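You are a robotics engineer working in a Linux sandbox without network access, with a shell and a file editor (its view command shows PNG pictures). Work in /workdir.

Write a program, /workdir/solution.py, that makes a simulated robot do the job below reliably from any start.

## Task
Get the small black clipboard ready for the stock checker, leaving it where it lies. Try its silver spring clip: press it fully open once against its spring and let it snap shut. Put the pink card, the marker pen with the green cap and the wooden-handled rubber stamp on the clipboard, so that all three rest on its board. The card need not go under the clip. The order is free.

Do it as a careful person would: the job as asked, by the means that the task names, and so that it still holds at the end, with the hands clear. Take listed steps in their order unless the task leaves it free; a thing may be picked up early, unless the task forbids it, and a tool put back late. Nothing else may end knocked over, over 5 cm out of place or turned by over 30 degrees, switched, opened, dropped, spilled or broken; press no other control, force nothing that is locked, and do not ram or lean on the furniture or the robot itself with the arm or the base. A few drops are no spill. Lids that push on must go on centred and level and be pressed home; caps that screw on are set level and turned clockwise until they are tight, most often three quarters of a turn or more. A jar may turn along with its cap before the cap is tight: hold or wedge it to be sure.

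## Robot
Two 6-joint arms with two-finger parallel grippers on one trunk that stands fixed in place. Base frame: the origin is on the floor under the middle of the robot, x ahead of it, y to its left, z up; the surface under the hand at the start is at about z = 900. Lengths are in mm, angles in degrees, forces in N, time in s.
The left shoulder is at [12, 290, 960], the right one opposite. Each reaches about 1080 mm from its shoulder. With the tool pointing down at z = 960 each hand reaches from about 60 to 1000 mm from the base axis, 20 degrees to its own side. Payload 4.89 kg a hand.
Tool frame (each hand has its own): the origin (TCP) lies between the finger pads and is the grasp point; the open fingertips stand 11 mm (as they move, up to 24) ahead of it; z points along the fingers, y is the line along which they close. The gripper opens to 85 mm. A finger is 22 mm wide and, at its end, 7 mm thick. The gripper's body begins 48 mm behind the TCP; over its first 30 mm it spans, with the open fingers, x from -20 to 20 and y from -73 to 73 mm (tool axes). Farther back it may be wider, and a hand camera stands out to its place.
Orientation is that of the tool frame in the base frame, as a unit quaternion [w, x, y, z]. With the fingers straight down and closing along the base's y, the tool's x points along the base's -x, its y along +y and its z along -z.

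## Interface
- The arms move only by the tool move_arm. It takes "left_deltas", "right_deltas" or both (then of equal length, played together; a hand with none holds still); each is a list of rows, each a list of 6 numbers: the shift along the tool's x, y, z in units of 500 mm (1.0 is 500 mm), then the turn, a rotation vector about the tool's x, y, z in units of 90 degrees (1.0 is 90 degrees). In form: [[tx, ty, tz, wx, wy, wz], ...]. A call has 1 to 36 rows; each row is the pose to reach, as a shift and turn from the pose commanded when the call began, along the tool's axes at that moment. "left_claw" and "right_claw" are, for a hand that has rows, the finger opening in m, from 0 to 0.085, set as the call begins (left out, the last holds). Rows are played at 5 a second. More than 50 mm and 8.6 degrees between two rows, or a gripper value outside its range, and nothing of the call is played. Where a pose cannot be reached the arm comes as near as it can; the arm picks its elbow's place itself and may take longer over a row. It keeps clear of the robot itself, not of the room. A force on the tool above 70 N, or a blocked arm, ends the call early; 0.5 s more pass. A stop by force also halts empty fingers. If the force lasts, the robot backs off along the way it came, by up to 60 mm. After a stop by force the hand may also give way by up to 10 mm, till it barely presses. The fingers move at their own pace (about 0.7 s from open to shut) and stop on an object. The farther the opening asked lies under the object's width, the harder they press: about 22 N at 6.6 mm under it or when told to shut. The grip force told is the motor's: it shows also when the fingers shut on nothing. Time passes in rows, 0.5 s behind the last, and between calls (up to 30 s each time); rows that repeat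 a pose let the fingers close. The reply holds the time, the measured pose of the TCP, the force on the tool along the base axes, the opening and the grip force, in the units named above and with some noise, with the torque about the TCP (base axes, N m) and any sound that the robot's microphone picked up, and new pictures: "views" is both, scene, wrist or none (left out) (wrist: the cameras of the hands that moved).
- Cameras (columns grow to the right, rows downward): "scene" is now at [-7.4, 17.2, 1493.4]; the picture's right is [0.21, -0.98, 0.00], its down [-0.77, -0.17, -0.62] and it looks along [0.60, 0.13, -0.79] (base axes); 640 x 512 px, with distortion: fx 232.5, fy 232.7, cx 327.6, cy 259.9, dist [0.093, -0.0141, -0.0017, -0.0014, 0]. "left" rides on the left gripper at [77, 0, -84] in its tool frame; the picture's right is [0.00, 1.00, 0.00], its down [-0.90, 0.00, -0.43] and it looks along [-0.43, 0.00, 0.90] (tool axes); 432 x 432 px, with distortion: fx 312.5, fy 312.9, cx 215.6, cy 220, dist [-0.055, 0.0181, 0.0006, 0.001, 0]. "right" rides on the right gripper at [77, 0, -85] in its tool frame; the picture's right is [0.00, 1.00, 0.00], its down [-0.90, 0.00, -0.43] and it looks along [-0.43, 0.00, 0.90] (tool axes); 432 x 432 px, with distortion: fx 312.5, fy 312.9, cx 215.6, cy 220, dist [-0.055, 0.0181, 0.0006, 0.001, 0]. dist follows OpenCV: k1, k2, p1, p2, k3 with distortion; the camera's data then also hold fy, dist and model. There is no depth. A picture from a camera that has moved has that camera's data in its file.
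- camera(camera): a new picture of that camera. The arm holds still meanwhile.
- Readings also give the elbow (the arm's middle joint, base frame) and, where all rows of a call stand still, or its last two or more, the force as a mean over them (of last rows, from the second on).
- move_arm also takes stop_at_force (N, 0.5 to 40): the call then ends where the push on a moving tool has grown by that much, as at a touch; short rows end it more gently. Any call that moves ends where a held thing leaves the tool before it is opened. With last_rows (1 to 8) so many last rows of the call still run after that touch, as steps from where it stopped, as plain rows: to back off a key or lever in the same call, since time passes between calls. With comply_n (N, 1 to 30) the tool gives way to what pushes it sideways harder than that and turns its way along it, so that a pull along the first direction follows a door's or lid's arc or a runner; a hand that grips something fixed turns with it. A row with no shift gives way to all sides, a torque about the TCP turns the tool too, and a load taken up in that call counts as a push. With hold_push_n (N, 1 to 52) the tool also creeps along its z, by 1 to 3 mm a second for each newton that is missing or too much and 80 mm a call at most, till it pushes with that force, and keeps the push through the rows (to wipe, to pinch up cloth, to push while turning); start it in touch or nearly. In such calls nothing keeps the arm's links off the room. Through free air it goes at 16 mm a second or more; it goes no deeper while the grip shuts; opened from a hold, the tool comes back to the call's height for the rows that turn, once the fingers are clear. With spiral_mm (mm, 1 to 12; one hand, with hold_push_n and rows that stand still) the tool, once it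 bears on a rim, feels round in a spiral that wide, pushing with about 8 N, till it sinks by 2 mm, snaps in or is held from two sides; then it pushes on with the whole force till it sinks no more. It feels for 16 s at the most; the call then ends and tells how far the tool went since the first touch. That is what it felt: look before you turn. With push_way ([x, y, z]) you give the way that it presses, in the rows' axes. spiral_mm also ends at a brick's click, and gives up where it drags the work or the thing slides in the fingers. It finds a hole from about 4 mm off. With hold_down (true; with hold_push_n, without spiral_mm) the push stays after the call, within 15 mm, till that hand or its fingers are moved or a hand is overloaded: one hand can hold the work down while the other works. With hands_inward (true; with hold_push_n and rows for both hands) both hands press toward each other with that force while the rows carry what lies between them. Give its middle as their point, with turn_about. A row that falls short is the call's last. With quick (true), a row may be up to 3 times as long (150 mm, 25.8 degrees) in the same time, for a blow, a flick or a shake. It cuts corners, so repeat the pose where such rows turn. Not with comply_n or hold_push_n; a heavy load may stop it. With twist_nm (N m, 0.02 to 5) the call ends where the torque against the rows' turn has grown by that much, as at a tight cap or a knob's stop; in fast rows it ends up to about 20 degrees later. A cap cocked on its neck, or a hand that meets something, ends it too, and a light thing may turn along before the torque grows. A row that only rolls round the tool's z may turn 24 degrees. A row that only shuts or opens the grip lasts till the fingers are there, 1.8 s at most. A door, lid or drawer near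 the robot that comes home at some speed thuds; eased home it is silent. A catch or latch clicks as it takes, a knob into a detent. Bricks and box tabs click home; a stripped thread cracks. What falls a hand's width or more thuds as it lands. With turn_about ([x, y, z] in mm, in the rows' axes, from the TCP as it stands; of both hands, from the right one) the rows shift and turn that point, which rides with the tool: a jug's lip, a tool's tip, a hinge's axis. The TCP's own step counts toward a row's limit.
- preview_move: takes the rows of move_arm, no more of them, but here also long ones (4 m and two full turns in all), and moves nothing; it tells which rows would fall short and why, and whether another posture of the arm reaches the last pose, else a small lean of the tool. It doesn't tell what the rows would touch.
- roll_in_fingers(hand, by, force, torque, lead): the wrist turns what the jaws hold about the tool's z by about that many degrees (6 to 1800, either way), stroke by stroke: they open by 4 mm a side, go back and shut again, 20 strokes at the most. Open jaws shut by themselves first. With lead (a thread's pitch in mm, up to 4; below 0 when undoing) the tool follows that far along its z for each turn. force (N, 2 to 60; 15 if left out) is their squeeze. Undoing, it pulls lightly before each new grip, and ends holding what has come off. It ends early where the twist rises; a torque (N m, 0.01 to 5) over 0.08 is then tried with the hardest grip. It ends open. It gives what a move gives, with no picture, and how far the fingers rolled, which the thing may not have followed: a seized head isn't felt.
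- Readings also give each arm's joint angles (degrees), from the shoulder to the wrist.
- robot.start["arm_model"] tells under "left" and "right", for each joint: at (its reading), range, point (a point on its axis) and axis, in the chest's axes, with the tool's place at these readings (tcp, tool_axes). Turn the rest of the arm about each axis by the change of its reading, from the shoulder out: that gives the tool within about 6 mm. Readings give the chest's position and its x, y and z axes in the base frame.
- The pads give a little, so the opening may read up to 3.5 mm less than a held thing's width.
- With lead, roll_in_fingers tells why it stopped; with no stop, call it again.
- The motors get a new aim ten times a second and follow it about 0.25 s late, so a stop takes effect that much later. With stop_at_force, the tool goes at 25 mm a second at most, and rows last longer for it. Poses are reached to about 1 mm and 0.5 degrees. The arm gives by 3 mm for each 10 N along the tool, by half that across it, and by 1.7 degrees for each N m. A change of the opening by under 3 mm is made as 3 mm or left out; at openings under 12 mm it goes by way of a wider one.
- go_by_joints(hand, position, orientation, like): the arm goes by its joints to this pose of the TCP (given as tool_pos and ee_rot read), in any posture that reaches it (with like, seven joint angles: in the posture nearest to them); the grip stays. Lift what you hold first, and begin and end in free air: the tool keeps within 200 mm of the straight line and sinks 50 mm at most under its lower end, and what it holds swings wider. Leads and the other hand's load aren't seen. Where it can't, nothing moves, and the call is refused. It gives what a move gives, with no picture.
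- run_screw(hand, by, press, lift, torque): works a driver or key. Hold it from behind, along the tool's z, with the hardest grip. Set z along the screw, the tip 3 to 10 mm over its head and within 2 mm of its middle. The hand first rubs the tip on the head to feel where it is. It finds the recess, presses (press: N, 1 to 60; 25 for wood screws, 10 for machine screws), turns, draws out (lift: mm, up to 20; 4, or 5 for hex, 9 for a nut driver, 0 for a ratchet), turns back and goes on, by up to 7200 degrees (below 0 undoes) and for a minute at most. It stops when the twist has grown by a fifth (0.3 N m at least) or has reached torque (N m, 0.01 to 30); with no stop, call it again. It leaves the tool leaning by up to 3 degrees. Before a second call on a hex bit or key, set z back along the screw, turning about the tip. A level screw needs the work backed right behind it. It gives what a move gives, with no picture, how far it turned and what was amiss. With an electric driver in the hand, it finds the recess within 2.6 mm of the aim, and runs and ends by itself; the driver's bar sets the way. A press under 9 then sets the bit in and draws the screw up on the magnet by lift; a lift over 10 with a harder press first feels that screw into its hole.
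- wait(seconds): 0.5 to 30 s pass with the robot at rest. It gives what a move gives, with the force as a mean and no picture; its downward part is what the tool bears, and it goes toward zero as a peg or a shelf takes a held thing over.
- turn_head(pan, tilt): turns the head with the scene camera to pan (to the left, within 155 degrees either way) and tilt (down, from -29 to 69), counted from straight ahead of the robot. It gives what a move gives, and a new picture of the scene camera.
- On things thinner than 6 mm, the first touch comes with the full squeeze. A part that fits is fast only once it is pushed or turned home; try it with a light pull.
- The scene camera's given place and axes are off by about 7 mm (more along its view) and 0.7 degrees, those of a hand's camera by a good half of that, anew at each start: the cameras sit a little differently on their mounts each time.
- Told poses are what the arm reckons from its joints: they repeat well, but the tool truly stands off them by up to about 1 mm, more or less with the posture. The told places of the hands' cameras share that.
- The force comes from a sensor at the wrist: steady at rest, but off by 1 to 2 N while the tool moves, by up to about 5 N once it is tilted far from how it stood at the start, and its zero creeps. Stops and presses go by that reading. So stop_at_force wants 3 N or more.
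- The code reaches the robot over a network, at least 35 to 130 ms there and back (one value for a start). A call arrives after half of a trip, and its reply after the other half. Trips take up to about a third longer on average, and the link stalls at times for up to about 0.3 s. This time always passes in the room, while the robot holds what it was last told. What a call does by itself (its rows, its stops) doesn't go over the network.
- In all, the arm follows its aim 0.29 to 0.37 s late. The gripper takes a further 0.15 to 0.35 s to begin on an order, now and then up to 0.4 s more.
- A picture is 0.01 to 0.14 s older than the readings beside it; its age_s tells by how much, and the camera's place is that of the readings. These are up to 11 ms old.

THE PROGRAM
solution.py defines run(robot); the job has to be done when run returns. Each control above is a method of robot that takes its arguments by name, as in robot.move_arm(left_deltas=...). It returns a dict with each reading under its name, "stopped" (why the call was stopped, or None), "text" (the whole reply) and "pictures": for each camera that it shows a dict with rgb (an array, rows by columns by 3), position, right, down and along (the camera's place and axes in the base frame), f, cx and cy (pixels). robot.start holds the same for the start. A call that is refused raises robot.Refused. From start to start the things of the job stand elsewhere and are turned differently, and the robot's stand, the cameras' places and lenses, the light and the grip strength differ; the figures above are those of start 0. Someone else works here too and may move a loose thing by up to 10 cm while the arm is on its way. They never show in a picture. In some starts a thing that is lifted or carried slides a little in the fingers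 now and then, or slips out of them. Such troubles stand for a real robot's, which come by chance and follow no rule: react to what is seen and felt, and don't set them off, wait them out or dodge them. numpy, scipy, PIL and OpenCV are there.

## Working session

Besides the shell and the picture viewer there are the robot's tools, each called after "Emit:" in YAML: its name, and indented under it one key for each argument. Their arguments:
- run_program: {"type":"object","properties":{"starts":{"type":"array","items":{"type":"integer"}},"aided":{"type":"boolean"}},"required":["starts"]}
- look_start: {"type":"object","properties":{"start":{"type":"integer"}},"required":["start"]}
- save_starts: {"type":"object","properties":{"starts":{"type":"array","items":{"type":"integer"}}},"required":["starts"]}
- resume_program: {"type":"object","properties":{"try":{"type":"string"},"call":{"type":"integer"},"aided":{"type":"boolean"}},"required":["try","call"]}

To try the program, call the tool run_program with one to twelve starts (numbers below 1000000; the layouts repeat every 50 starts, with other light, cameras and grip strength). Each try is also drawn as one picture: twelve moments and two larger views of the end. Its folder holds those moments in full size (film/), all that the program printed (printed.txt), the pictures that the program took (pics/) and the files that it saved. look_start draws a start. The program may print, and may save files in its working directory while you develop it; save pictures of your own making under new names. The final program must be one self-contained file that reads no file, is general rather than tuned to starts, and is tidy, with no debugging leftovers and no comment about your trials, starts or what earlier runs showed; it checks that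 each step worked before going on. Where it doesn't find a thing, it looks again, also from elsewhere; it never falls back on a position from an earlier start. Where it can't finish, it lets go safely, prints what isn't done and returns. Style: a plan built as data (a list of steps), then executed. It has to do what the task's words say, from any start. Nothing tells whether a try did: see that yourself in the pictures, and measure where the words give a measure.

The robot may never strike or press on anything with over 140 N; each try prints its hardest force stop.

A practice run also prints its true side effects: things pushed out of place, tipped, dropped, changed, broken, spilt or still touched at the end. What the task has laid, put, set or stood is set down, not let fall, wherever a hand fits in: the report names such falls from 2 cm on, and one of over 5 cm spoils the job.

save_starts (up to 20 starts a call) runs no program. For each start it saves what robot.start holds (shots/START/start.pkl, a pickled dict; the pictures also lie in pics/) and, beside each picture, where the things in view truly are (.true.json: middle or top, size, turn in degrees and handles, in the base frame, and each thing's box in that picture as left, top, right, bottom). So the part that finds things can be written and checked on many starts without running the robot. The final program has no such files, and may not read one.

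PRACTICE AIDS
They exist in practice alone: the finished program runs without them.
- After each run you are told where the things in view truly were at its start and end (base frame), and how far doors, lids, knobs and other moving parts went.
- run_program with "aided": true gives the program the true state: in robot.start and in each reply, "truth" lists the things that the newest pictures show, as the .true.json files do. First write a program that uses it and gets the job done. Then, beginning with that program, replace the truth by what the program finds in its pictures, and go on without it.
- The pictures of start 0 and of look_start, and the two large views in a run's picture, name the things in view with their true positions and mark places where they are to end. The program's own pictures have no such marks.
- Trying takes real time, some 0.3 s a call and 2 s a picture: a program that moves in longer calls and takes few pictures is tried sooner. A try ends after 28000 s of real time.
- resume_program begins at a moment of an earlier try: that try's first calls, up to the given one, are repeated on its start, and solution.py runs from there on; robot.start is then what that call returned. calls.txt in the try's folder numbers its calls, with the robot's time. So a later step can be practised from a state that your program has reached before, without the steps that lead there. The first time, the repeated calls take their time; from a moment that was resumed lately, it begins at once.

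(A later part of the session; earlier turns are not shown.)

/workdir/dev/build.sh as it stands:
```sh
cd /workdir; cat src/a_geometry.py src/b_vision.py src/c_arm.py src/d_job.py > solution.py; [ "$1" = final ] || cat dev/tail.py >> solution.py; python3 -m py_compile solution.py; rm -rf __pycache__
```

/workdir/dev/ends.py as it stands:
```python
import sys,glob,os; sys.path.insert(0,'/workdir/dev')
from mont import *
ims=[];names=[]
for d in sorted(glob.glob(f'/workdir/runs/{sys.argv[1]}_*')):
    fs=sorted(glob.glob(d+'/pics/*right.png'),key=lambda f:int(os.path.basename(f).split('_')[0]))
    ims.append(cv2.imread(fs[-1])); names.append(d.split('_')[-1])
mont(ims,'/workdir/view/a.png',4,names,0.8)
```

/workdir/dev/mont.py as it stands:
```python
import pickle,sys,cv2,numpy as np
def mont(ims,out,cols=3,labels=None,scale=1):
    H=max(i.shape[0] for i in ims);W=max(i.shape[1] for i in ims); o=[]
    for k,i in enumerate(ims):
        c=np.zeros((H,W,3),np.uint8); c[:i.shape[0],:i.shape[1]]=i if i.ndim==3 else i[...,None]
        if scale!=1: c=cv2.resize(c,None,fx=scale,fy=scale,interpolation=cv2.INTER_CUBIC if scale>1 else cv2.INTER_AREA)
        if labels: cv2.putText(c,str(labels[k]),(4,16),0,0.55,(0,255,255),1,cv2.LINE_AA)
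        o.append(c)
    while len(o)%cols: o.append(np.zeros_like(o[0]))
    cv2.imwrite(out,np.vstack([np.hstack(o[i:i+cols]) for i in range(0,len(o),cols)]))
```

```bash
cd /workdir && sh dev/build.sh final; awk '/put the stamp on the board$/{p=1} p' runs/053_start49/log.txt | cut -c1-170 | head -32; for s in 41 45 43 46; do echo "== $s"; grep TEST runs/053_start$s/log.txt; awk '/check the board$/{p=1} p' runs/053_start$s/log.txt | grep -E "card|##|end" | cut -c1-120; done
```

```text
231 466.7 put the stamp on the board
   235 measure stamp (588.3,-347.8,900.0,-52.0) [0.95, 0.82] err(0.3,1.2,0.0,-1.0)
   239 measure clipboard (832.6,-274.5,900.0,-12.2) [0.98, 0.98] err(-1.4,0.5,0.0,-0.2)
   239 measure card (760.0,-277.8,912.0,-10.8) [0.96, 0.98] err(1.0,0.2,0.0,0.2)
   242 confirm stamp d [-0.6 -0.8] 0.5 0.89 0.89 err(-0.3,0.4,0.0,-0.5)
   244 confirm stamp d [-0.4  0. ] -0.2 0.8 0.8 err(-0.6,0.4,0.0,-0.8)
     245 grip 0 [ 587.9 -349.   964.7] 31.3 37.3
## put the stamp on the board: the stamp did not come to rest
     251 grip 41 [ 857.  -298.   968.6] 41.2 0.2
   256 measure stamp (843.6,-291.3,912.0,86.2) [0.87, 0.8] err(0.6,0.7,0.0,-0.8)
   260 measure clipboard (832.4,-274.5,900.0,-11.8) [0.87, 0.88] err(-1.6,0.5,0.0,0.2)
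   260 measure card (760.3,-277.9,912.0,-10.8) [0.95, 0.92] err(1.3,0.1,0.0,0.2)
   263 confirm stamp d [-0.2  0.5] 0.2 0.86 0.86 err(0.4,1.2,0.0,-0.5)
   265 confirm stamp d [-0.3  1.8] 0.2 0.77 0.77 err(0.1,3.0,0.0,-0.2)
     266 grip 0 [ 843.8 -291.3  976.2] 31.3 37.9
     270 grip 43 [ 856.  -298.6  975.9] 42.8 0.1
   276 measure stamp (857.0,-298.7,912.0,78.0) [0.8, 0.81] err(-0.0,1.3,0.0,0.0)
276 550.1 check the board
   280 measure clipboard (832.9,-274.4,900.0,-12.2) [0.9, 0.85] err(-1.1,0.6,0.0,-0.2)
   280 measure card (760.0,-277.8,912.0,-11.0) [0.94, 0.97] err(1.0,0.2,0.0,0.0)
   280 measure marker (812.7,-237.4,912.0,-11.0) [0.87, 0.86] err(-0.1,0.3,3.0,-0.5)
   280 measure stamp (856.8,-299.7,912.0,78.2) [0.87, 0.7] err(-0.2,0.3,0.0,0.2)
   284 measure clipboard (832.6,-274.6,900.0,-12.5) [0.89, 0.85] err(-1.4,0.4,0.0,-0.5)
   288 measure card (758.9,-277.6,912.0,-10.8) [0.95, 0.94] err(-0.1,0.4,0.0,0.2)
   298 measure clipboard (833.0,-274.6,900.0,-12.2) [0.89, 0.8] err(-1.0,0.4,0.0,-0.2)
   302 measure card (773.1,-281.2,912.0,-12.8) [0.93, 0.89] err(0.1,0.8,0.0,0.2)
   306 measure clipboard (832.7,-274.6,900.0,-12.2) [0.89, 0.83] err(-1.3,0.4,0.0,-0.2)
   306 measure card (772.6,-280.8,912.0,-12.8) [0.92, 0.92] err(-0.4,1.2,0.0,0.2)
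   306 measure marker (812.7,-237.4,912.0,-11.0) [0.92, 0.82] err(-0.1,0.3,3.0,-0.5)
   306 measure stamp (856.9,-300.0,912.0,77.5) [0.85, 0.73] err(-0.1,0.0,0.0,-0.5)
## The clipboard is ready.
end 307 605.9 cpu 16
== 41
TEST short -22 0
   230 measure card (754.3,-276.6,912.0,-12.2) [0.95, 0.96] err(0.3,0.4,0.0,0.8)
   238 measure card (753.4,-276.6,912.0,-12.8) [0.94, 0.93] err(-0.6,0.4,0.0,0.2)
   252 measure card (772.7,-279.8,912.0,-12.2) [0.92, 0.91] err(-0.3,1.2,0.0,0.8)
   256 measure card (772.2,-279.7,912.0,-12.2) [0.93, 0.95] err(-0.8,1.3,0.0,0.8)
## The clipboard is ready.
end 257 539.9 cpu 12
== 45
TEST short -20 -4
   227 measure card (705.4,-224.5,912.0,-15.2) [0.97, 0.98] err(0.4,1.5,0.0,0.8)
   235 measure card (705.0,-224.9,912.0,-15.5) [0.98, 0.95] err(0.0,1.1,0.0,0.5)
   249 measure card (723.6,-228.3,912.0,-12.2) [0.95, 0.91] err(-0.4,0.7,0.0,0.8)
   253 measure card (723.1,-228.2,912.0,-12.2) [0.96, 0.92] err(-0.9,0.8,0.0,0.8)
## The clipboard is ready.
end 254 505.0 cpu 12
== 43
TEST short -22 0
   257 measure card (754.1,-177.3,912.0,-11.8) [0.94, 0.95] err(1.1,-0.3,0.0,0.2)
   265 measure card (753.6,-178.0,912.0,-12.2) [0.94, 0.91] err(0.6,-1.0,0.0,-0.2)
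   279 measure card (775.2,-181.5,912.0,-12.2) [0.9, 0.86] err(0.2,-0.5,0.0,-0.2)
   283 measure card (774.8,-181.2,912.0,-12.2) [0.9, 0.92] err(-0.2,-0.2,0.0,-0.2)
## The clipboard is ready.
end 284 561.7 cpu 14
== 46
TEST short -22 0
   231 measure card (705.3,-274.3,912.0,-11.5) [0.98, 0.98] err(2.3,1.7,0.0,0.5)
   239 measure card (704.7,-274.4,912.0,-12.0) [0.97, 0.95] err(1.7,1.6,0.0,0.0)
   253 measure card (725.4,-278.4,912.0,-11.2) [0.95, 0.92] err(1.4,2.6,0.0,0.8)
   257 measure card (724.9,-278.3,912.0,-11.5) [0.95, 0.97] err(0.9,2.7,0.0,0.5)
## The clipboard is ready.
end 258 507.7 cpu 12
```

```bash
cd /workdir && sh dev/build.sh final && md5sum solution.py && wc -l solution.py && awk 'length>120' solution.py | wc -l && (python3 -m pyflakes solution.py 2>&1 | head -5); grep -nE "truth|open\(|pickle|TEST|_log" solution.py; diff dev/final_042.py solution.py | grep -c '^[<>]'; ls runs | sed 's/.*start//' | sort -n | uniq | awk '$1>49' | tr '\n' ' '
```

```text
5a55aef0ed49ec6e87797376dfb25df3  solution.py
1221 solution.py
0
python3.13: No module named pyflakes
73
55 57 59 61 63 64 66 68 73 74 76 77 78 100 151 202 253 304 356 408 460 512 565 617 671 
```

Emit:
run_program:
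  starts: [1049,1094,1142,1155,1207,1259,1313,1368,1424,1477,1529,1586]

```text
start 1049: the program ran to its end; ended at 488 s after 256 calls; force stops 0; side effects: none; picture: runs/054_start1049/film.png
truly, at the start (base frame, mm): small clipboard clip middle [909.0, -291.0, 920.0], turned to -0.0 degrees (shut 0.0, open 25.0); index card middle [627.0, -135.0, 901.0], turned 11.0 degrees; small clipboard middle [835.0, -275.0, 909.0], turned -102.0 degrees; marker pen middle [680.0, 227.0, 908.0], turned 0.0 degrees; rubber stamp middle [981.0, 253.0, 939.0], turned -4.0 degrees; sachet middle [614.0, 86.0, 908.0]; white label roll middle [793.0, -419.0, 958.0], turned -90.0 degrees; white label roll middle [757.0, -503.0, 958.0], turned -90.0 degrees; sachet middle [644.0, -24.0, 908.0]; low open carton middle [780.0, -462.0, 952.0], turned -107.0 degrees; label roll middle [815.0, -155.0, 929.0], turned -70.0 degrees; marker cap middle [680.0, 172.0, 910.0], turned 0.0 degrees; label roll middle [738.0, 10.0, 937.0], turned -80.0 degrees; label roll middle [828.0, -45.0, 929.0], turned -20.0 degrees
truly, at the end (base frame, mm): small clipboard clip middle [908.0, -291.0, 920.0], turned to -0.0 degrees (shut 0.0, open 25.0); index card middle [776.0, -281.0, 913.0], turned -12.0 degrees; small clipboard middle [834.0, -275.0, 909.0], turned -102.0 degrees; marker pen middle [819.0, -241.0, 921.0], turned -102.0 degrees; rubber stamp middle [857.0, -299.0, 951.0], turned -103.0 degrees; marker cap middle [552.0, 700.0, 910.0], turned -90.0 degrees; handwritten note middle [605.0, -665.0, 900.0], its own corners [[569.0, -591.0, 901.0], [542.0, -718.0, 900.0], [640.0, -739.0, 900.0], [667.0, -612.0, 900.0]], 100% lying open; marker pen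 middle [607.0, 700.0, 908.0], turned -90.0 degrees; white label roll middle [757.0, -503.0, 958.0], turned -90.0 degrees; low open carton middle [780.0, -462.0, 952.0], turned -107.0 degrees; white label roll middle [793.0, -419.0, 958.0], turned -90.0 degrees
truly, parts that move: small clipboard clip turns from 0 (shut) to 25 (open) degrees: -0 at the start, -0 to 25 on the way, -0 at the end; tape gun pressure roller turns from 0 (shut) to 360 (open) degrees: -0 at the start, -0 to -0 on the way, -0 at the end
bring the stamp over: it slipped out of the fingers
put the marker on the board: it slipped out of the fingers
put the stamp on the board: it slipped out of the fingers
The clipboard is ready.

start 1094: the program ran to its end; ended at 647 s after 337 calls; force stops 0; side effects: none; picture: runs/054_start1094/film.png
truly, at the start (base frame, mm): small clipboard clip middle [859.0, -241.0, 920.0], turned to -0.0 degrees (shut 0.0, open 25.0); index card middle [540.0, -309.0, 901.0], turned 95.0 degrees; small clipboard middle [785.0, -225.0, 909.0], turned -102.0 degrees; marker pen middle [630.0, 277.0, 908.0], turned 0.0 degrees; rubber stamp middle [838.0, 273.0, 939.0], turned 89.0 degrees; sachet middle [564.0, 136.0, 908.0]; white label roll middle [743.0, -369.0, 958.0], turned -90.0 degrees; white label roll middle [707.0, -453.0, 958.0], turned -90.0 degrees; low open carton middle [730.0, -412.0, 952.0], turned -107.0 degrees; marker cap middle [630.0, 222.0, 910.0], turned 0.0 degrees; label roll middle [688.0, 60.0, 937.0], turned -80.0 degrees; sachet middle [594.0, 26.0, 908.0]; label roll middle [765.0, -105.0, 929.0], turned -70.0 degrees; label roll middle [778.0, 5.0, 929.0], turned -20.0 degrees; handwritten note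 middle [555.0, -615.0, 900.0], its own corners [[519.0, -541.0, 901.0], [492.0, -668.0, 900.0], [590.0, -689.0, 900.0], [617.0, -562.0, 900.0]], 100% lying open; wad of clear bags middle [890.0, 3.0, 963.0]
truly, at the end (base frame, mm): small clipboard clip middle [857.0, -240.0, 920.0], turned to -0.0 degrees (shut 0.0, open 25.0); index card middle [725.0, -231.0, 913.0], turned 168.0 degrees; small clipboard middle [784.0, -225.0, 909.0], turned -102.0 degrees; marker pen middle [770.0, -187.0, 920.0], turned -102.0 degrees; rubber stamp middle [807.0, -250.0, 951.0], turned 76.0 degrees; handwritten note middle [555.0, -615.0, 900.0], its own corners [[519.0, -541.0, 901.0], [492.0, -668.0, 900.0], [590.0, -689.0, 900.0], [617.0, -562.0, 900.0]], 100% lying open; white label roll middle [707.0, -453.0, 958.0], turned -90.0 degrees; marker cap middle [502.0, 750.0, 910.0], turned -90.0 degrees; low open carton middle [730.0, -412.0, 952.0], turned -107.0 degrees; marker pen middle [557.0, 750.0, 908.0], turned -90.0 degrees; white label roll middle [743.0, -369.0, 958.0], turned -90.0 degrees
truly, parts that move: small clipboard clip turns from 0 (shut) to 25 (open) degrees: -0 at the start, -0 to 25 on the way, -0 at the end; tape gun pressure roller turns from 0 (shut) to 360 (open) degrees: -0 at the start, -0 to -0 on the way, -0 at the end
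lay the card on the board: the card is not between the fingers
put the marker on the board: it slipped out of the fingers
put the marker on the board: it slipped out of the fingers
The clipboard is ready.

start 1142: the program ran to its end; ended at 525 s after 265 calls; force stops 0; side effects: none; picture: runs/054_start1142/film.png
truly, at the start (base frame, mm): small clipboard clip middle [859.0, -241.0, 920.0], turned to -0.0 degrees (shut 0.0, open 25.0); index card middle [483.0, -184.0, 901.0], turned -94.0 degrees; small clipboard middle [785.0, -225.0, 909.0], turned -102.0 degrees; marker pen middle [630.0, 277.0, 908.0], turned 0.0 degrees; rubber stamp middle [797.0, 435.0, 939.0], turned 25.0 degrees; white label roll middle [743.0, -369.0, 958.0], turned -90.0 degrees; sachet middle [564.0, 136.0, 908.0]; marker cap middle [630.0, 222.0, 910.0], turned 0.0 degrees; white label roll middle [707.0, -453.0, 958.0], turned -90.0 degrees; low open carton middle [730.0, -412.0, 952.0], turned -107.0 degrees; label roll middle [688.0, 60.0, 937.0], turned -80.0 degrees; sachet middle [594.0, 26.0, 908.0]; label roll middle [765.0, -105.0, 929.0], turned -70.0 degrees; label roll middle [778.0, 5.0, 929.0], turned -20.0 degrees
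truly, at the end (base frame, mm): small clipboard clip middle [858.0, -241.0, 920.0], turned to -0.0 degrees (shut 0.0, open 25.0); index card middle [727.0, -230.0, 913.0], turned 168.0 degrees; small clipboard middle [785.0, -225.0, 909.0], turned -102.0 degrees; marker pen middle [771.0, -187.0, 920.0], turned -102.0 degrees; rubber stamp middle [808.0, -247.0, 951.0], turned -101.0 degrees; handwritten note middle [555.0, -615.0, 900.0], its own corners [[519.0, -541.0, 901.0], [492.0, -668.0, 900.0], [590.0, -689.0, 900.0], [617.0, -562.0, 900.0]], 100% lying open; white label roll middle [707.0, -453.0, 958.0], turned -90.0 degrees; marker cap middle [502.0, 750.0, 910.0], turned -90.0 degrees; low open carton middle [730.0, -412.0, 952.0], turned -107.0 degrees; marker pen middle [557.0, 750.0, 908.0], turned -90.0 degrees; white label roll middle [743.0, -369.0, 958.0], turned -90.0 degrees
truly, parts that move: small clipboard clip turns from 0 (shut) to 25 (open) degrees: -0 at the start, -0 to 25 on the way, -0 at the end; tape gun pressure roller turns from 0 (shut) to 360 (open) degrees: -0 at the start, -0 to -0 on the way, -0 at the end; tape gun tape roll turns from 0 (shut) to 360 (open) degrees: 0.1 at the start, 0.1 to 0.1 on the way, 0.1 at the end
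lay the card on the board: the card is no longer where it was
bring the stamp over: it slipped out of the fingers
put the marker on the board: it slipped out of the fingers
The clipboard is ready.

start 1155: the program ran to its end; ended at 466 s after 231 calls; force stops 0; side effects: none; picture: runs/054_start1155/film.png
truly, at the start (base frame, mm): small clipboard clip middle [909.0, -191.0, 920.0], turned to -0.0 degrees (shut 0.0, open 25.0); index card middle [642.0, -119.0, 901.0], turned 113.0 degrees; small clipboard middle [835.0, -175.0, 909.0], turned -102.0 degrees; marker pen middle [680.0, 327.0, 908.0], turned 0.0 degrees; rubber stamp middle [739.0, 452.0, 939.0], turned -4.0 degrees; marker cap middle [680.0, 272.0, 910.0], turned 0.0 degrees; sachet middle [614.0, 186.0, 908.0]; label roll middle [738.0, 110.0, 937.0], turned -80.0 degrees; sachet middle [644.0, 76.0, 908.0]; white label roll middle [793.0, -319.0, 958.0], turned -90.0 degrees; white label roll middle [757.0, -403.0, 958.0], turned -90.0 degrees; low open carton middle [780.0, -362.0, 952.0], turned -107.0 degrees; label roll middle [815.0, -55.0, 929.0], turned -70.0 degrees; label roll middle [828.0, 55.0, 929.0], turned -20.0 degrees
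truly, at the end (base frame, mm): small clipboard clip middle [908.0, -191.0, 920.0], turned to -0.0 degrees (shut 0.0, open 25.0); index card middle [775.0, -181.0, 913.0], turned 167.0 degrees; small clipboard middle [834.0, -175.0, 909.0], turned -102.0 degrees; marker pen middle [819.0, -140.0, 920.0], turned -102.0 degrees; rubber stamp middle [858.0, -198.0, 951.0], turned -101.0 degrees; handwritten note middle [605.0, -565.0, 900.0], its own corners [[570.0, -491.0, 901.0], [542.0, -618.0, 900.0], [640.0, -639.0, 900.0], [667.0, -512.0, 900.0]], 100% lying open; white label roll middle [757.0, -403.0, 958.0], turned -90.0 degrees; marker cap middle [552.0, 800.0, 910.0], turned -90.0 degrees; sachet middle [614.0, 186.0, 908.0]
truly, parts that move: small clipboard clip turns from 0 (shut) to 25 (open) degrees: -0 at the start, -0 to 25 on the way, -0 at the end; tape gun pressure roller turns from 0 (shut) to 360 (open) degrees: -0 at the start, -0 to -0 on the way, -0 at the end
The clipboard is ready.

start 1207: the program ran to its end; ended at 434 s after 214 calls; force stops 0; side effects: none; picture: runs/054_start1207/film.png
truly, at the start (base frame, mm): small clipboard clip middle [859.0, -191.0, 920.0], turned to -0.0 degrees (shut 0.0, open 25.0); index card middle [496.0, -36.0, 901.0], turned -18.0 degrees; small clipboard middle [785.0, -175.0, 909.0], turned -102.0 degrees; marker pen middle [630.0, 327.0, 908.0], turned 0.0 degrees; rubber stamp middle [784.0, 387.0, 939.0], turned 131.0 degrees; sachet middle [564.0, 186.0, 908.0]; marker cap middle [630.0, 272.0, 910.0], turned 0.0 degrees; sachet middle [594.0, 76.0, 908.0]; label roll middle [688.0, 110.0, 937.0], turned -80.0 degrees; white label roll middle [743.0,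 -319.0, 958.0], turned -90.0 degrees; white label roll middle [707.0, -403.0, 958.0], turned -90.0 degrees; label roll middle [778.0, 55.0, 929.0], turned -20.0 degrees; low open carton middle [730.0, -362.0, 952.0], turned -107.0 degrees; label roll middle [765.0, -55.0, 929.0], turned -70.0 degrees; wad of clear bags middle [890.0, 53.0, 963.0]; handwritten note middle [555.0, -565.0, 900.0], its own corners [[520.0, -491.0, 901.0], [492.0, -618.0, 900.0], [590.0, -639.0, 900.0], [617.0, -512.0, 900.0]], 100% lying open
truly, at the end (base frame, mm): small clipboard clip middle [857.0, -191.0, 920.0], turned to -0.0 degrees (shut 0.0, open 25.0); index card middle [725.0, -180.0, 913.0], turned -12.0 degrees; small clipboard middle [783.0, -175.0, 909.0], turned -102.0 degrees; marker pen middle [768.0, -138.0, 920.0], turned -102.0 degrees; rubber stamp middle [807.0, -201.0, 951.0], turned 78.0 degrees; handwritten note middle [555.0, -565.0, 900.0], its own corners [[520.0, -491.0, 901.0], [492.0, -618.0, 900.0], [590.0, -639.0, 900.0], [617.0, -512.0, 900.0]], 100% lying open; white label roll middle [707.0, -403.0, 958.0], turned -90.0 degrees; low open carton middle [730.0, -362.0, 952.0], turned -107.0 degrees; marker cap middle [502.0, 800.0, 910.0], turned -90.0 degrees; sachet middle [564.0, 186.0, 908.0]; white label roll middle [743.0, -319.0, 958.0], turned -90.0 degrees; marker pen middle [557.0, 800.0, 908.0], turned -90.0 degrees
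truly, parts that move: small clipboard clip turns from 0 (shut) to 25 (open) degrees: -0 at the start, -0 to 25 on the way, -0 at the end; tape gun pressure roller turns from 0 (shut) to 360 (open) degrees: -0 at the start, -0 to -0 on the way, -0 at the end
The clipboard is ready.

start 1259: the program ran to its end; ended at 454 s after 218 calls; force stops 0; side effects: none; picture: runs/054_start1259/film.png
truly, at the start (base frame, mm): small clipboard clip middle [909.0, -241.0, 920.0], turned to -0.0 degrees (shut 0.0, open 25.0); index card middle [635.0, -135.0, 901.0], turned -108.0 degrees; small clipboard middle [835.0, -225.0, 909.0], turned -102.0 degrees; marker pen middle [680.0, 277.0, 908.0], turned 0.0 degrees; rubber stamp middle [1031.0, 344.0, 939.0], turned 169.0 degrees; white label roll middle [757.0, -453.0, 958.0], turned -90.0 degrees; white label roll middle [793.0, -369.0, 958.0], turned -90.0 degrees; low open carton middle [780.0, -412.0, 952.0], turned -107.0 degrees; sachet middle [614.0, 136.0, 908.0]; handwritten note middle [605.0, -615.0, 900.0], its own corners [[570.0, -541.0, 901.0], [543.0, -668.0, 900.0], [640.0, -689.0, 900.0], [667.0, -562.0, 900.0]], 100% lying open; sachet middle [644.0, 26.0, 908.0]; marker cap middle [680.0, 222.0, 910.0], turned 0.0 degrees; label roll middle [815.0, -105.0, 929.0], turned -70.0 degrees; label roll middle [738.0, 60.0, 937.0], turned -80.0 degrees
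truly, at the end (base frame, mm): small clipboard clip middle [908.0, -241.0, 920.0], turned to -0.0 degrees (shut 0.0, open 25.0); index card middle [776.0, -231.0, 913.0], turned 168.0 degrees; small clipboard middle [835.0, -225.0, 909.0], turned -102.0 degrees; marker pen middle [821.0, -188.0, 920.0], turned -102.0 degrees; rubber stamp middle [858.0, -248.0, 951.0], turned 77.0 degrees; handwritten note middle [605.0, -615.0, 900.0], its own corners [[570.0, -541.0, 901.0], [543.0, -668.0, 900.0], [640.0, -689.0, 900.0], [667.0, -562.0, 900.0]], 100% lying open; marker cap middle [552.0, 750.0, 910.0], turned -90.0 degrees; white label roll middle [757.0, -453.0, 958.0], turned -90.0 degrees; marker pen middle [607.0, 750.0, 908.0], turned -90.0 degrees; low open carton middle [780.0, -412.0, 952.0], turned -107.0 degrees
truly, parts that move: small clipboard clip turns from 0 (shut) to 25 (open) degrees: -0 at the start, -0 to 25 on the way, -0 at the end; tape gun pressure roller turns from 0 (shut) to 360 (open) degrees: -0 at the start, -0 to -0 on the way, -0 at the end; tape gun tape roll turns from 0 (shut) to 360 (open) degrees: 0.1 at the start, 0.1 to 0.1 on the way, 0.1 at the end
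The clipboard is ready.

start 1313: the program ran to its end; ended at 454 s after 229 calls; force stops 0; side effects: none; picture: runs/054_start1313/film.png
truly, at the start (base frame, mm): small clipboard clip middle [859.0, -291.0, 920.0], turned to -0.0 degrees (shut 0.0, open 25.0); index card middle [498.0, -299.0, 901.0], turned -97.0 degrees; small clipboard middle [785.0, -275.0, 909.0], turned -102.0 degrees; marker pen middle [630.0, 227.0, 908.0], turned 0.0 degrees; rubber stamp middle [694.0, 129.0, 939.0], turned -62.0 degrees; sachet middle [564.0, 86.0, 908.0]; label roll middle [688.0, 10.0, 937.0], turned -80.0 degrees; marker cap middle [630.0, 172.0, 910.0], turned 0.0 degrees; sachet middle [594.0, -24.0, 908.0]; label roll middle [778.0, -45.0, 929.0], turned -20.0 degrees; label roll middle [765.0, -155.0, 929.0], turned -70.0 degrees; white label roll middle [743.0, -419.0, 958.0], turned -90.0 degrees; wad of clear bags middle [890.0, -47.0, 963.0]; white label roll middle [707.0, -503.0, 958.0], turned -90.0 degrees; low open carton middle [730.0, -462.0, 952.0], turned -107.0 degrees
truly, at the end (base frame, mm): small clipboard clip middle [857.0, -291.0, 920.0], turned to -0.0 degrees (shut 0.0, open 25.0); index card middle [725.0, -281.0, 913.0], turned 168.0 degrees; small clipboard middle [783.0, -275.0, 909.0], turned -102.0 degrees; marker pen middle [769.0, -239.0, 920.0], turned -102.0 degrees; rubber stamp middle [808.0, -302.0, 951.0], turned -102.0 degrees; marker cap middle [502.0, 700.0, 910.0], turned -90.0 degrees; handwritten note middle [555.0, -665.0, 900.0], its own corners [[520.0, -591.0, 901.0], [493.0, -718.0, 900.0], [590.0, -739.0, 900.0], [617.0, -612.0, 900.0]], 100% lying open; white label roll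 middle [707.0, -503.0, 958.0], turned -90.0 degrees; marker pen middle [557.0, 700.0, 908.0], turned -90.0 degrees; low open carton middle [730.0, -462.0, 952.0], turned -107.0 degrees; white label roll middle [743.0, -419.0, 958.0], turned -90.0 degrees
truly, parts that move: small clipboard clip turns from 0 (shut) to 25 (open) degrees: -0 at the start, -0 to 25 on the way, -0 at the end; tape gun pressure roller turns from 0 (shut) to 360 (open) degrees: -0 at the start, -0 to -0 on the way, -0 at the end
The clipboard is ready.

start 1368: the program ran to its end; ended at 442 s after 215 calls; force stops 0; side effects: none; picture: runs/054_start1368/film.png
truly, at the start (base frame, mm): small clipboard clip middle [809.0, -191.0, 920.0], turned to -0.0 degrees (shut 0.0, open 25.0); index card middle [515.0, -115.0, 901.0], turned 71.0 degrees; small clipboard middle [735.0, -175.0, 909.0], turned -102.0 degrees; marker pen middle [580.0, 327.0, 908.0], turned 0.0 degrees; rubber stamp middle [690.0, 298.0, 939.0], turned 15.0 degrees; sachet middle [514.0, 186.0, 908.0]; label roll middle [638.0, 110.0, 937.0], turned -80.0 degrees; marker cap middle [580.0, 272.0, 910.0], turned 0.0 degrees; sachet middle [544.0, 76.0, 908.0]; white label roll middle [693.0, -319.0, 958.0], turned -90.0 degrees; white label roll middle [657.0, -403.0, 958.0], turned -90.0 degrees; low open carton middle [680.0, -362.0, 952.0], turned -107.0 degrees; label roll middle [728.0, 55.0, 929.0], turned -20.0 degrees; label roll middle [715.0, -55.0, 929.0], turned -70.0 degrees; wad of clear bags middle [840.0, 53.0, 963.0]
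truly, at the end (base frame, mm): small clipboard clip middle [808.0, -190.0, 920.0], turned to -0.0 degrees (shut 0.0, open 25.0); index card middle [675.0, -181.0, 913.0], turned -13.0 degrees; small clipboard middle [734.0, -175.0, 909.0], turned -102.0 degrees; marker pen middle [721.0, -137.0, 920.0], turned -103.0 degrees; rubber stamp middle [758.0, -195.0, 951.0], turned -103.0 degrees; handwritten note middle [505.0, -565.0, 900.0], its own corners [[470.0, -491.0, 901.0], [442.0, -618.0, 900.0], [540.0, -639.0, 900.0], [567.0, -512.0, 900.0]], 100% lying open; white label roll middle [657.0, -403.0, 958.0], turned -90.0 degrees; low open carton middle [680.0, -362.0, 952.0], turned -107.0 degrees; white label roll middle [693.0, -319.0, 958.0], turned -90.0 degrees; sachet middle [514.0, 186.0, 908.0]; marker cap middle [452.0, 800.0, 910.0], turned -90.0 degrees; marker pen middle [507.0, 800.0, 908.0], turned -90.0 degrees
truly, parts that move: small clipboard clip turns from 0 (shut) to 25 (open) degrees: -0 at the start, -0 to 25 on the way, -0 at the end; tape gun pressure roller turns from 0 (shut) to 360 (open) degrees: -0 at the start, -0 to -0 on the way, -0 at the end
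The clipboard is ready.

start 1424: the program ran to its end; ended at 468 s after 232 calls; force stops 0; side effects: none; picture: runs/054_start1424/film.png
truly, at the start (base frame, mm): small clipboard clip middle [909.0, -241.0, 920.0], turned to -0.0 degrees (shut 0.0, open 25.0); index card middle [632.0, -160.0, 901.0], turned 84.0 degrees; small clipboard middle [835.0, -225.0, 909.0], turned -102.0 degrees; marker pen middle [680.0, 277.0, 908.0], turned 0.0 degrees; rubber stamp middle [1017.0, 356.0, 939.0], turned 180.0 degrees; sachet middle [614.0, 136.0, 908.0]; marker cap middle [680.0, 222.0, 910.0], turned 0.0 degrees; label roll middle [738.0, 60.0, 937.0], turned -80.0 degrees; sachet middle [644.0, 26.0, 908.0]; label roll middle [828.0, 5.0, 929.0], turned -20.0 degrees; white label roll middle [793.0, -369.0, 958.0], turned -90.0 degrees; label roll middle [815.0, -105.0, 929.0], turned -70.0 degrees; white label roll middle [757.0, -453.0, 958.0], turned -90.0 degrees; low open carton middle [780.0, -412.0, 952.0], turned -107.0 degrees; wad of clear bags middle [940.0, 3.0, 963.0]
truly, at the end (base frame, mm): small clipboard clip middle [908.0, -240.0, 920.0], turned to -0.0 degrees (shut 0.0, open 25.0); index card middle [776.0, -232.0, 913.0], turned -12.0 degrees; small clipboard middle [834.0, -225.0, 909.0], turned -102.0 degrees; marker pen middle [820.0, -188.0, 920.0], turned -102.0 degrees; rubber stamp middle [859.0, -247.0, 951.0], turned 79.0 degrees; handwritten note middle [605.0, -615.0, 900.0], its own corners [[569.0, -541.0, 901.0], [542.0, -668.0, 900.0], [640.0, -689.0, 900.0], [667.0, -562.0, 900.0]], 100% lying open; marker cap middle [552.0, 750.0, 910.0], turned -90.0 degrees; white label roll middle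 [757.0, -453.0, 958.0], turned -90.0 degrees; marker pen middle [607.0, 750.0, 908.0], turned -90.0 degrees; low open carton middle [780.0, -412.0, 952.0], turned -107.0 degrees
truly, parts that move: small clipboard clip turns from 0 (shut) to 25 (open) degrees: -0 at the start, -0 to 25 on the way, -0 at the end; tape gun pressure roller turns from 0 (shut) to 360 (open) degrees: -0 at the start, -0 to -0 on the way, -0 at the end; tape gun tape roll turns from 0 (shut) to 360 (open) degrees: 0.1 at the start, 0.1 to 0.1 on the way, 0.1 at the end
bring the stamp over: the fingers met something on the way to the stamp
The clipboard is ready.

start 1477: the program ran to its end; ended at 432 s after 218 calls; force stops 0; side effects: none; picture: runs/054_start1477/film.png
truly, at the start (base frame, mm): small clipboard clip middle [859.0, -191.0, 920.0], turned to -0.0 degrees (shut 0.0, open 25.0); index card middle [593.0, -88.0, 901.0], turned -125.0 degrees; small clipboard middle [785.0, -175.0, 909.0], turned -102.0 degrees; marker pen middle [630.0, 327.0, 908.0], turned 0.0 degrees; rubber stamp middle [755.0, 427.0, 939.0], turned -173.0 degrees; marker cap middle [630.0, 272.0, 910.0], turned 0.0 degrees; sachet middle [564.0, 186.0, 908.0]; label roll middle [688.0, 110.0, 937.0], turned -80.0 degrees; sachet middle [594.0, 76.0, 908.0]; label roll middle [778.0, 55.0, 929.0], turned -20.0 degrees; label roll middle [765.0, -55.0, 929.0], turned -70.0 degrees; white label roll middle [743.0, -319.0, 958.0], turned -90.0 degrees; white label roll middle [707.0, -403.0, 958.0], turned -90.0 degrees; low open carton middle [730.0, -362.0, 952.0], turned -107.0 degrees
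truly, at the end (base frame, mm): small clipboard clip middle [858.0, -190.0, 920.0], turned to -0.0 degrees (shut 0.0, open 25.0); index card middle [725.0, -180.0, 913.0], turned 168.0 degrees; small clipboard middle [784.0, -175.0, 909.0], turned -102.0 degrees; marker pen middle [772.0, -137.0, 920.0], turned -102.0 degrees; rubber stamp middle [807.0, -197.0, 951.0], turned 78.0 degrees; handwritten note middle [555.0, -565.0, 900.0], its own corners [[520.0, -491.0, 901.0], [493.0, -618.0, 900.0], [590.0, -639.0, 900.0], [617.0, -512.0, 900.0]], 100% lying open; white label roll middle [707.0, -403.0, 958.0], turned -90.0 degrees; low open carton middle [730.0, -362.0, 952.0], turned -107.0 degrees; marker cap middle [502.0, 800.0, 910.0], turned -90.0 degrees; sachet middle [564.0, 186.0, 908.0]; white label roll middle [743.0, -319.0, 958.0], turned -90.0 degrees; marker pen middle [557.0, 800.0, 908.0], turned -90.0 degrees
truly, parts that move: small clipboard clip turns from 0 (shut) to 25 (open) degrees: -0 at the start, -0 to 25 on the way, -0 at the end; tape gun pressure roller turns from 0 (shut) to 360 (open) degrees: -0 at the start, -0 to -0 on the way, -0 at the end
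The clipboard is ready.

start 1529: the program ran to its end; ended at 399 s after 202 calls; force stops 0; side effects: none; picture: runs/054_start1529/film.png
truly, at the start (base frame, mm): small clipboard clip middle [909.0, -241.0, 920.0], turned to -0.0 degrees (shut 0.0, open 25.0); index card middle [555.0, -136.0, 901.0], turned -3.0 degrees; small clipboard middle [835.0, -225.0, 909.0], turned -102.0 degrees; marker pen middle [680.0, 277.0, 908.0], turned 0.0 degrees; rubber stamp middle [793.0, 406.0, 939.0], turned -84.0 degrees; sachet middle [614.0, 136.0, 908.0]; marker cap middle [680.0, 222.0, 910.0], turned 0.0 degrees; sachet middle [644.0, 26.0, 908.0]; label roll middle [738.0, 60.0, 937.0], turned -80.0 degrees; white label roll middle [793.0, -369.0, 958.0], turned -90.0 degrees; white label roll middle [757.0, -453.0, 958.0], turned -90.0 degrees; low open carton middle [780.0, -412.0, 952.0], turned -107.0 degrees; label roll middle [828.0, 5.0, 929.0], turned -20.0 degrees; label roll middle [815.0, -105.0, 929.0], turned -70.0 degrees
truly, at the end (base frame, mm): small clipboard clip middle [908.0, -241.0, 920.0], turned to -0.0 degrees (shut 0.0, open 25.0); index card middle [775.0, -231.0, 913.0], turned -12.0 degrees; small clipboard middle [834.0, -225.0, 909.0], turned -102.0 degrees; marker pen middle [819.0, -189.0, 920.0], turned -102.0 degrees; rubber stamp middle [857.0, -249.0, 951.0], turned -102.0 degrees; handwritten note middle [605.0, -615.0, 900.0], its own corners [[569.0, -541.0, 901.0], [542.0, -668.0, 900.0], [640.0, -689.0, 900.0], [667.0, -562.0, 900.0]], 100% lying open; marker cap middle [552.0, 750.0, 910.0], turned -90.0 degrees; white label roll middle [757.0, -453.0, 958.0], turned -90.0 degrees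; marker pen middle [607.0, 750.0, 908.0], turned -90.0 degrees; low open carton middle [780.0, -412.0, 952.0], turned -107.0 degrees
truly, parts that move: small clipboard clip turns from 0 (shut) to 25 (open) degrees: -0 at the start, -0 to 25 on the way, -0 at the end; tape gun pressure roller turns from 0 (shut) to 360 (open) degrees: -0 at the start, -0 to -0 on the way, -0 at the end
The clipboard is ready.

start 1586: the program ran to its end; ended at 476 s after 233 calls; force stops 0; side effects: none; picture: runs/054_start1586/film.png
truly, at the start (base frame, mm): small clipboard clip middle [859.0, -191.0, 920.0], turned to -0.0 degrees (shut 0.0, open 25.0); index card middle [587.0, -138.0, 901.0], turned -86.0 degrees; small clipboard middle [785.0, -175.0, 909.0], turned -102.0 degrees; marker pen middle [630.0, 327.0, 908.0], turned 0.0 degrees; rubber stamp middle [809.0, 335.0, 939.0], turned -106.0 degrees; sachet middle [564.0, 186.0, 908.0]; marker cap middle [630.0, 272.0, 910.0], turned 0.0 degrees; label roll middle [688.0, 110.0, 937.0], turned -80.0 degrees; sachet middle [594.0, 76.0, 908.0]; white label roll middle [743.0, -319.0, 958.0], turned -90.0 degrees; white label roll middle [707.0, -403.0, 958.0], turned -90.0 degrees; low open carton middle [730.0, -362.0, 952.0], turned -107.0 degrees; label roll middle [778.0, 55.0, 929.0], turned -20.0 degrees; label roll middle [765.0, -55.0, 929.0], turned -70.0 degrees; wad of clear bags middle [890.0, 53.0, 963.0]
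truly, at the end (base frame, mm): small clipboard clip middle [857.0, -191.0, 920.0], turned to -0.0 degrees (shut 0.0, open 25.0); index card middle [724.0, -180.0, 913.0], turned 167.0 degrees; small clipboard middle [783.0, -175.0, 909.0], turned -102.0 degrees; marker pen middle [769.0, -139.0, 920.0], turned -102.0 degrees; rubber stamp middle [806.0, -201.0, 951.0], turned -103.0 degrees; handwritten note middle [555.0, -565.0, 900.0], its own corners [[520.0, -491.0, 901.0], [492.0, -618.0, 900.0], [590.0, -639.0, 900.0], [617.0, -512.0, 900.0]], 100% lying open; white label roll middle [707.0, -403.0, 958.0], turned -90.0 degrees; low open carton middle [730.0, -362.0, 952.0], turned -107.0 degrees; marker cap middle [502.0, 800.0, 910.0], turned -90.0 degrees; sachet middle [564.0, 186.0, 908.0]; white label roll middle [743.0, -319.0, 958.0], turned -90.0 degrees; marker pen middle [557.0, 800.0, 908.0], turned -90.0 degrees
truly, parts that move: small clipboard clip turns from 0 (shut) to 25 (open) degrees: -0 at the start, -0 to 25 on the way, -0 at the end; tape gun pressure roller turns from 0 (shut) to 360 (open) degrees: -0 at the start, -0 to -0 on the way, -0 at the end
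lay the card on the board: the card is no longer where it was
The clipboard is ready.
```

```bash
cd /workdir && python3 dev/ends.py 054 && md5sum solution.py runs/054_start1049/solution.py
```

```text
5a55aef0ed49ec6e87797376dfb25df3  solution.py
5a55aef0ed49ec6e87797376dfb25df3  runs/054_start1049/solution.py
```

View /workdir/view/a.png

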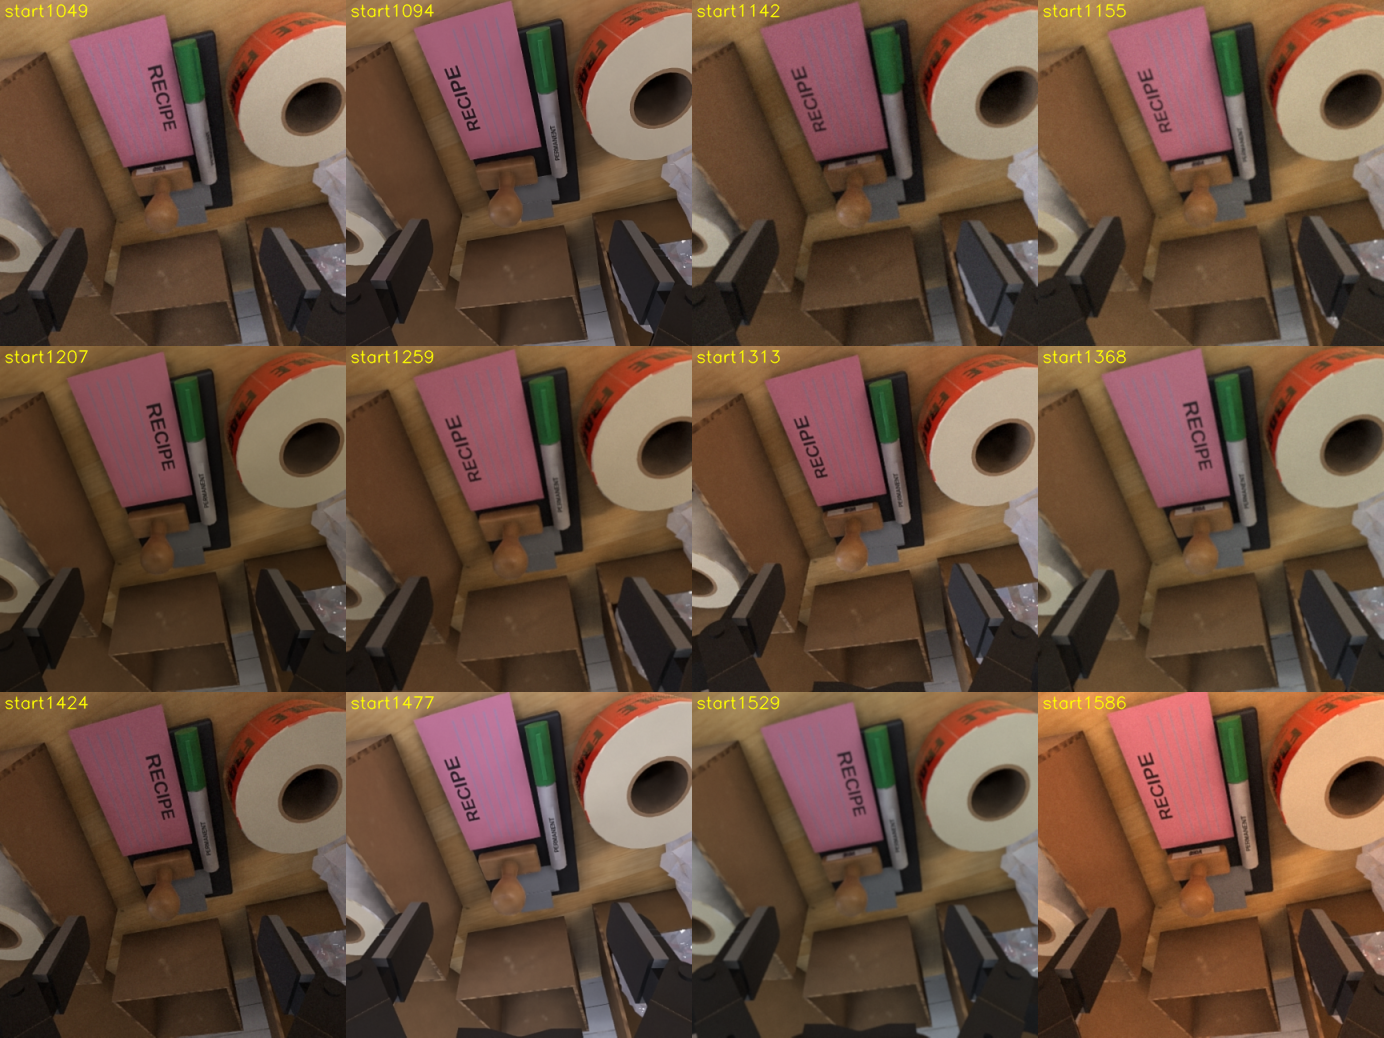

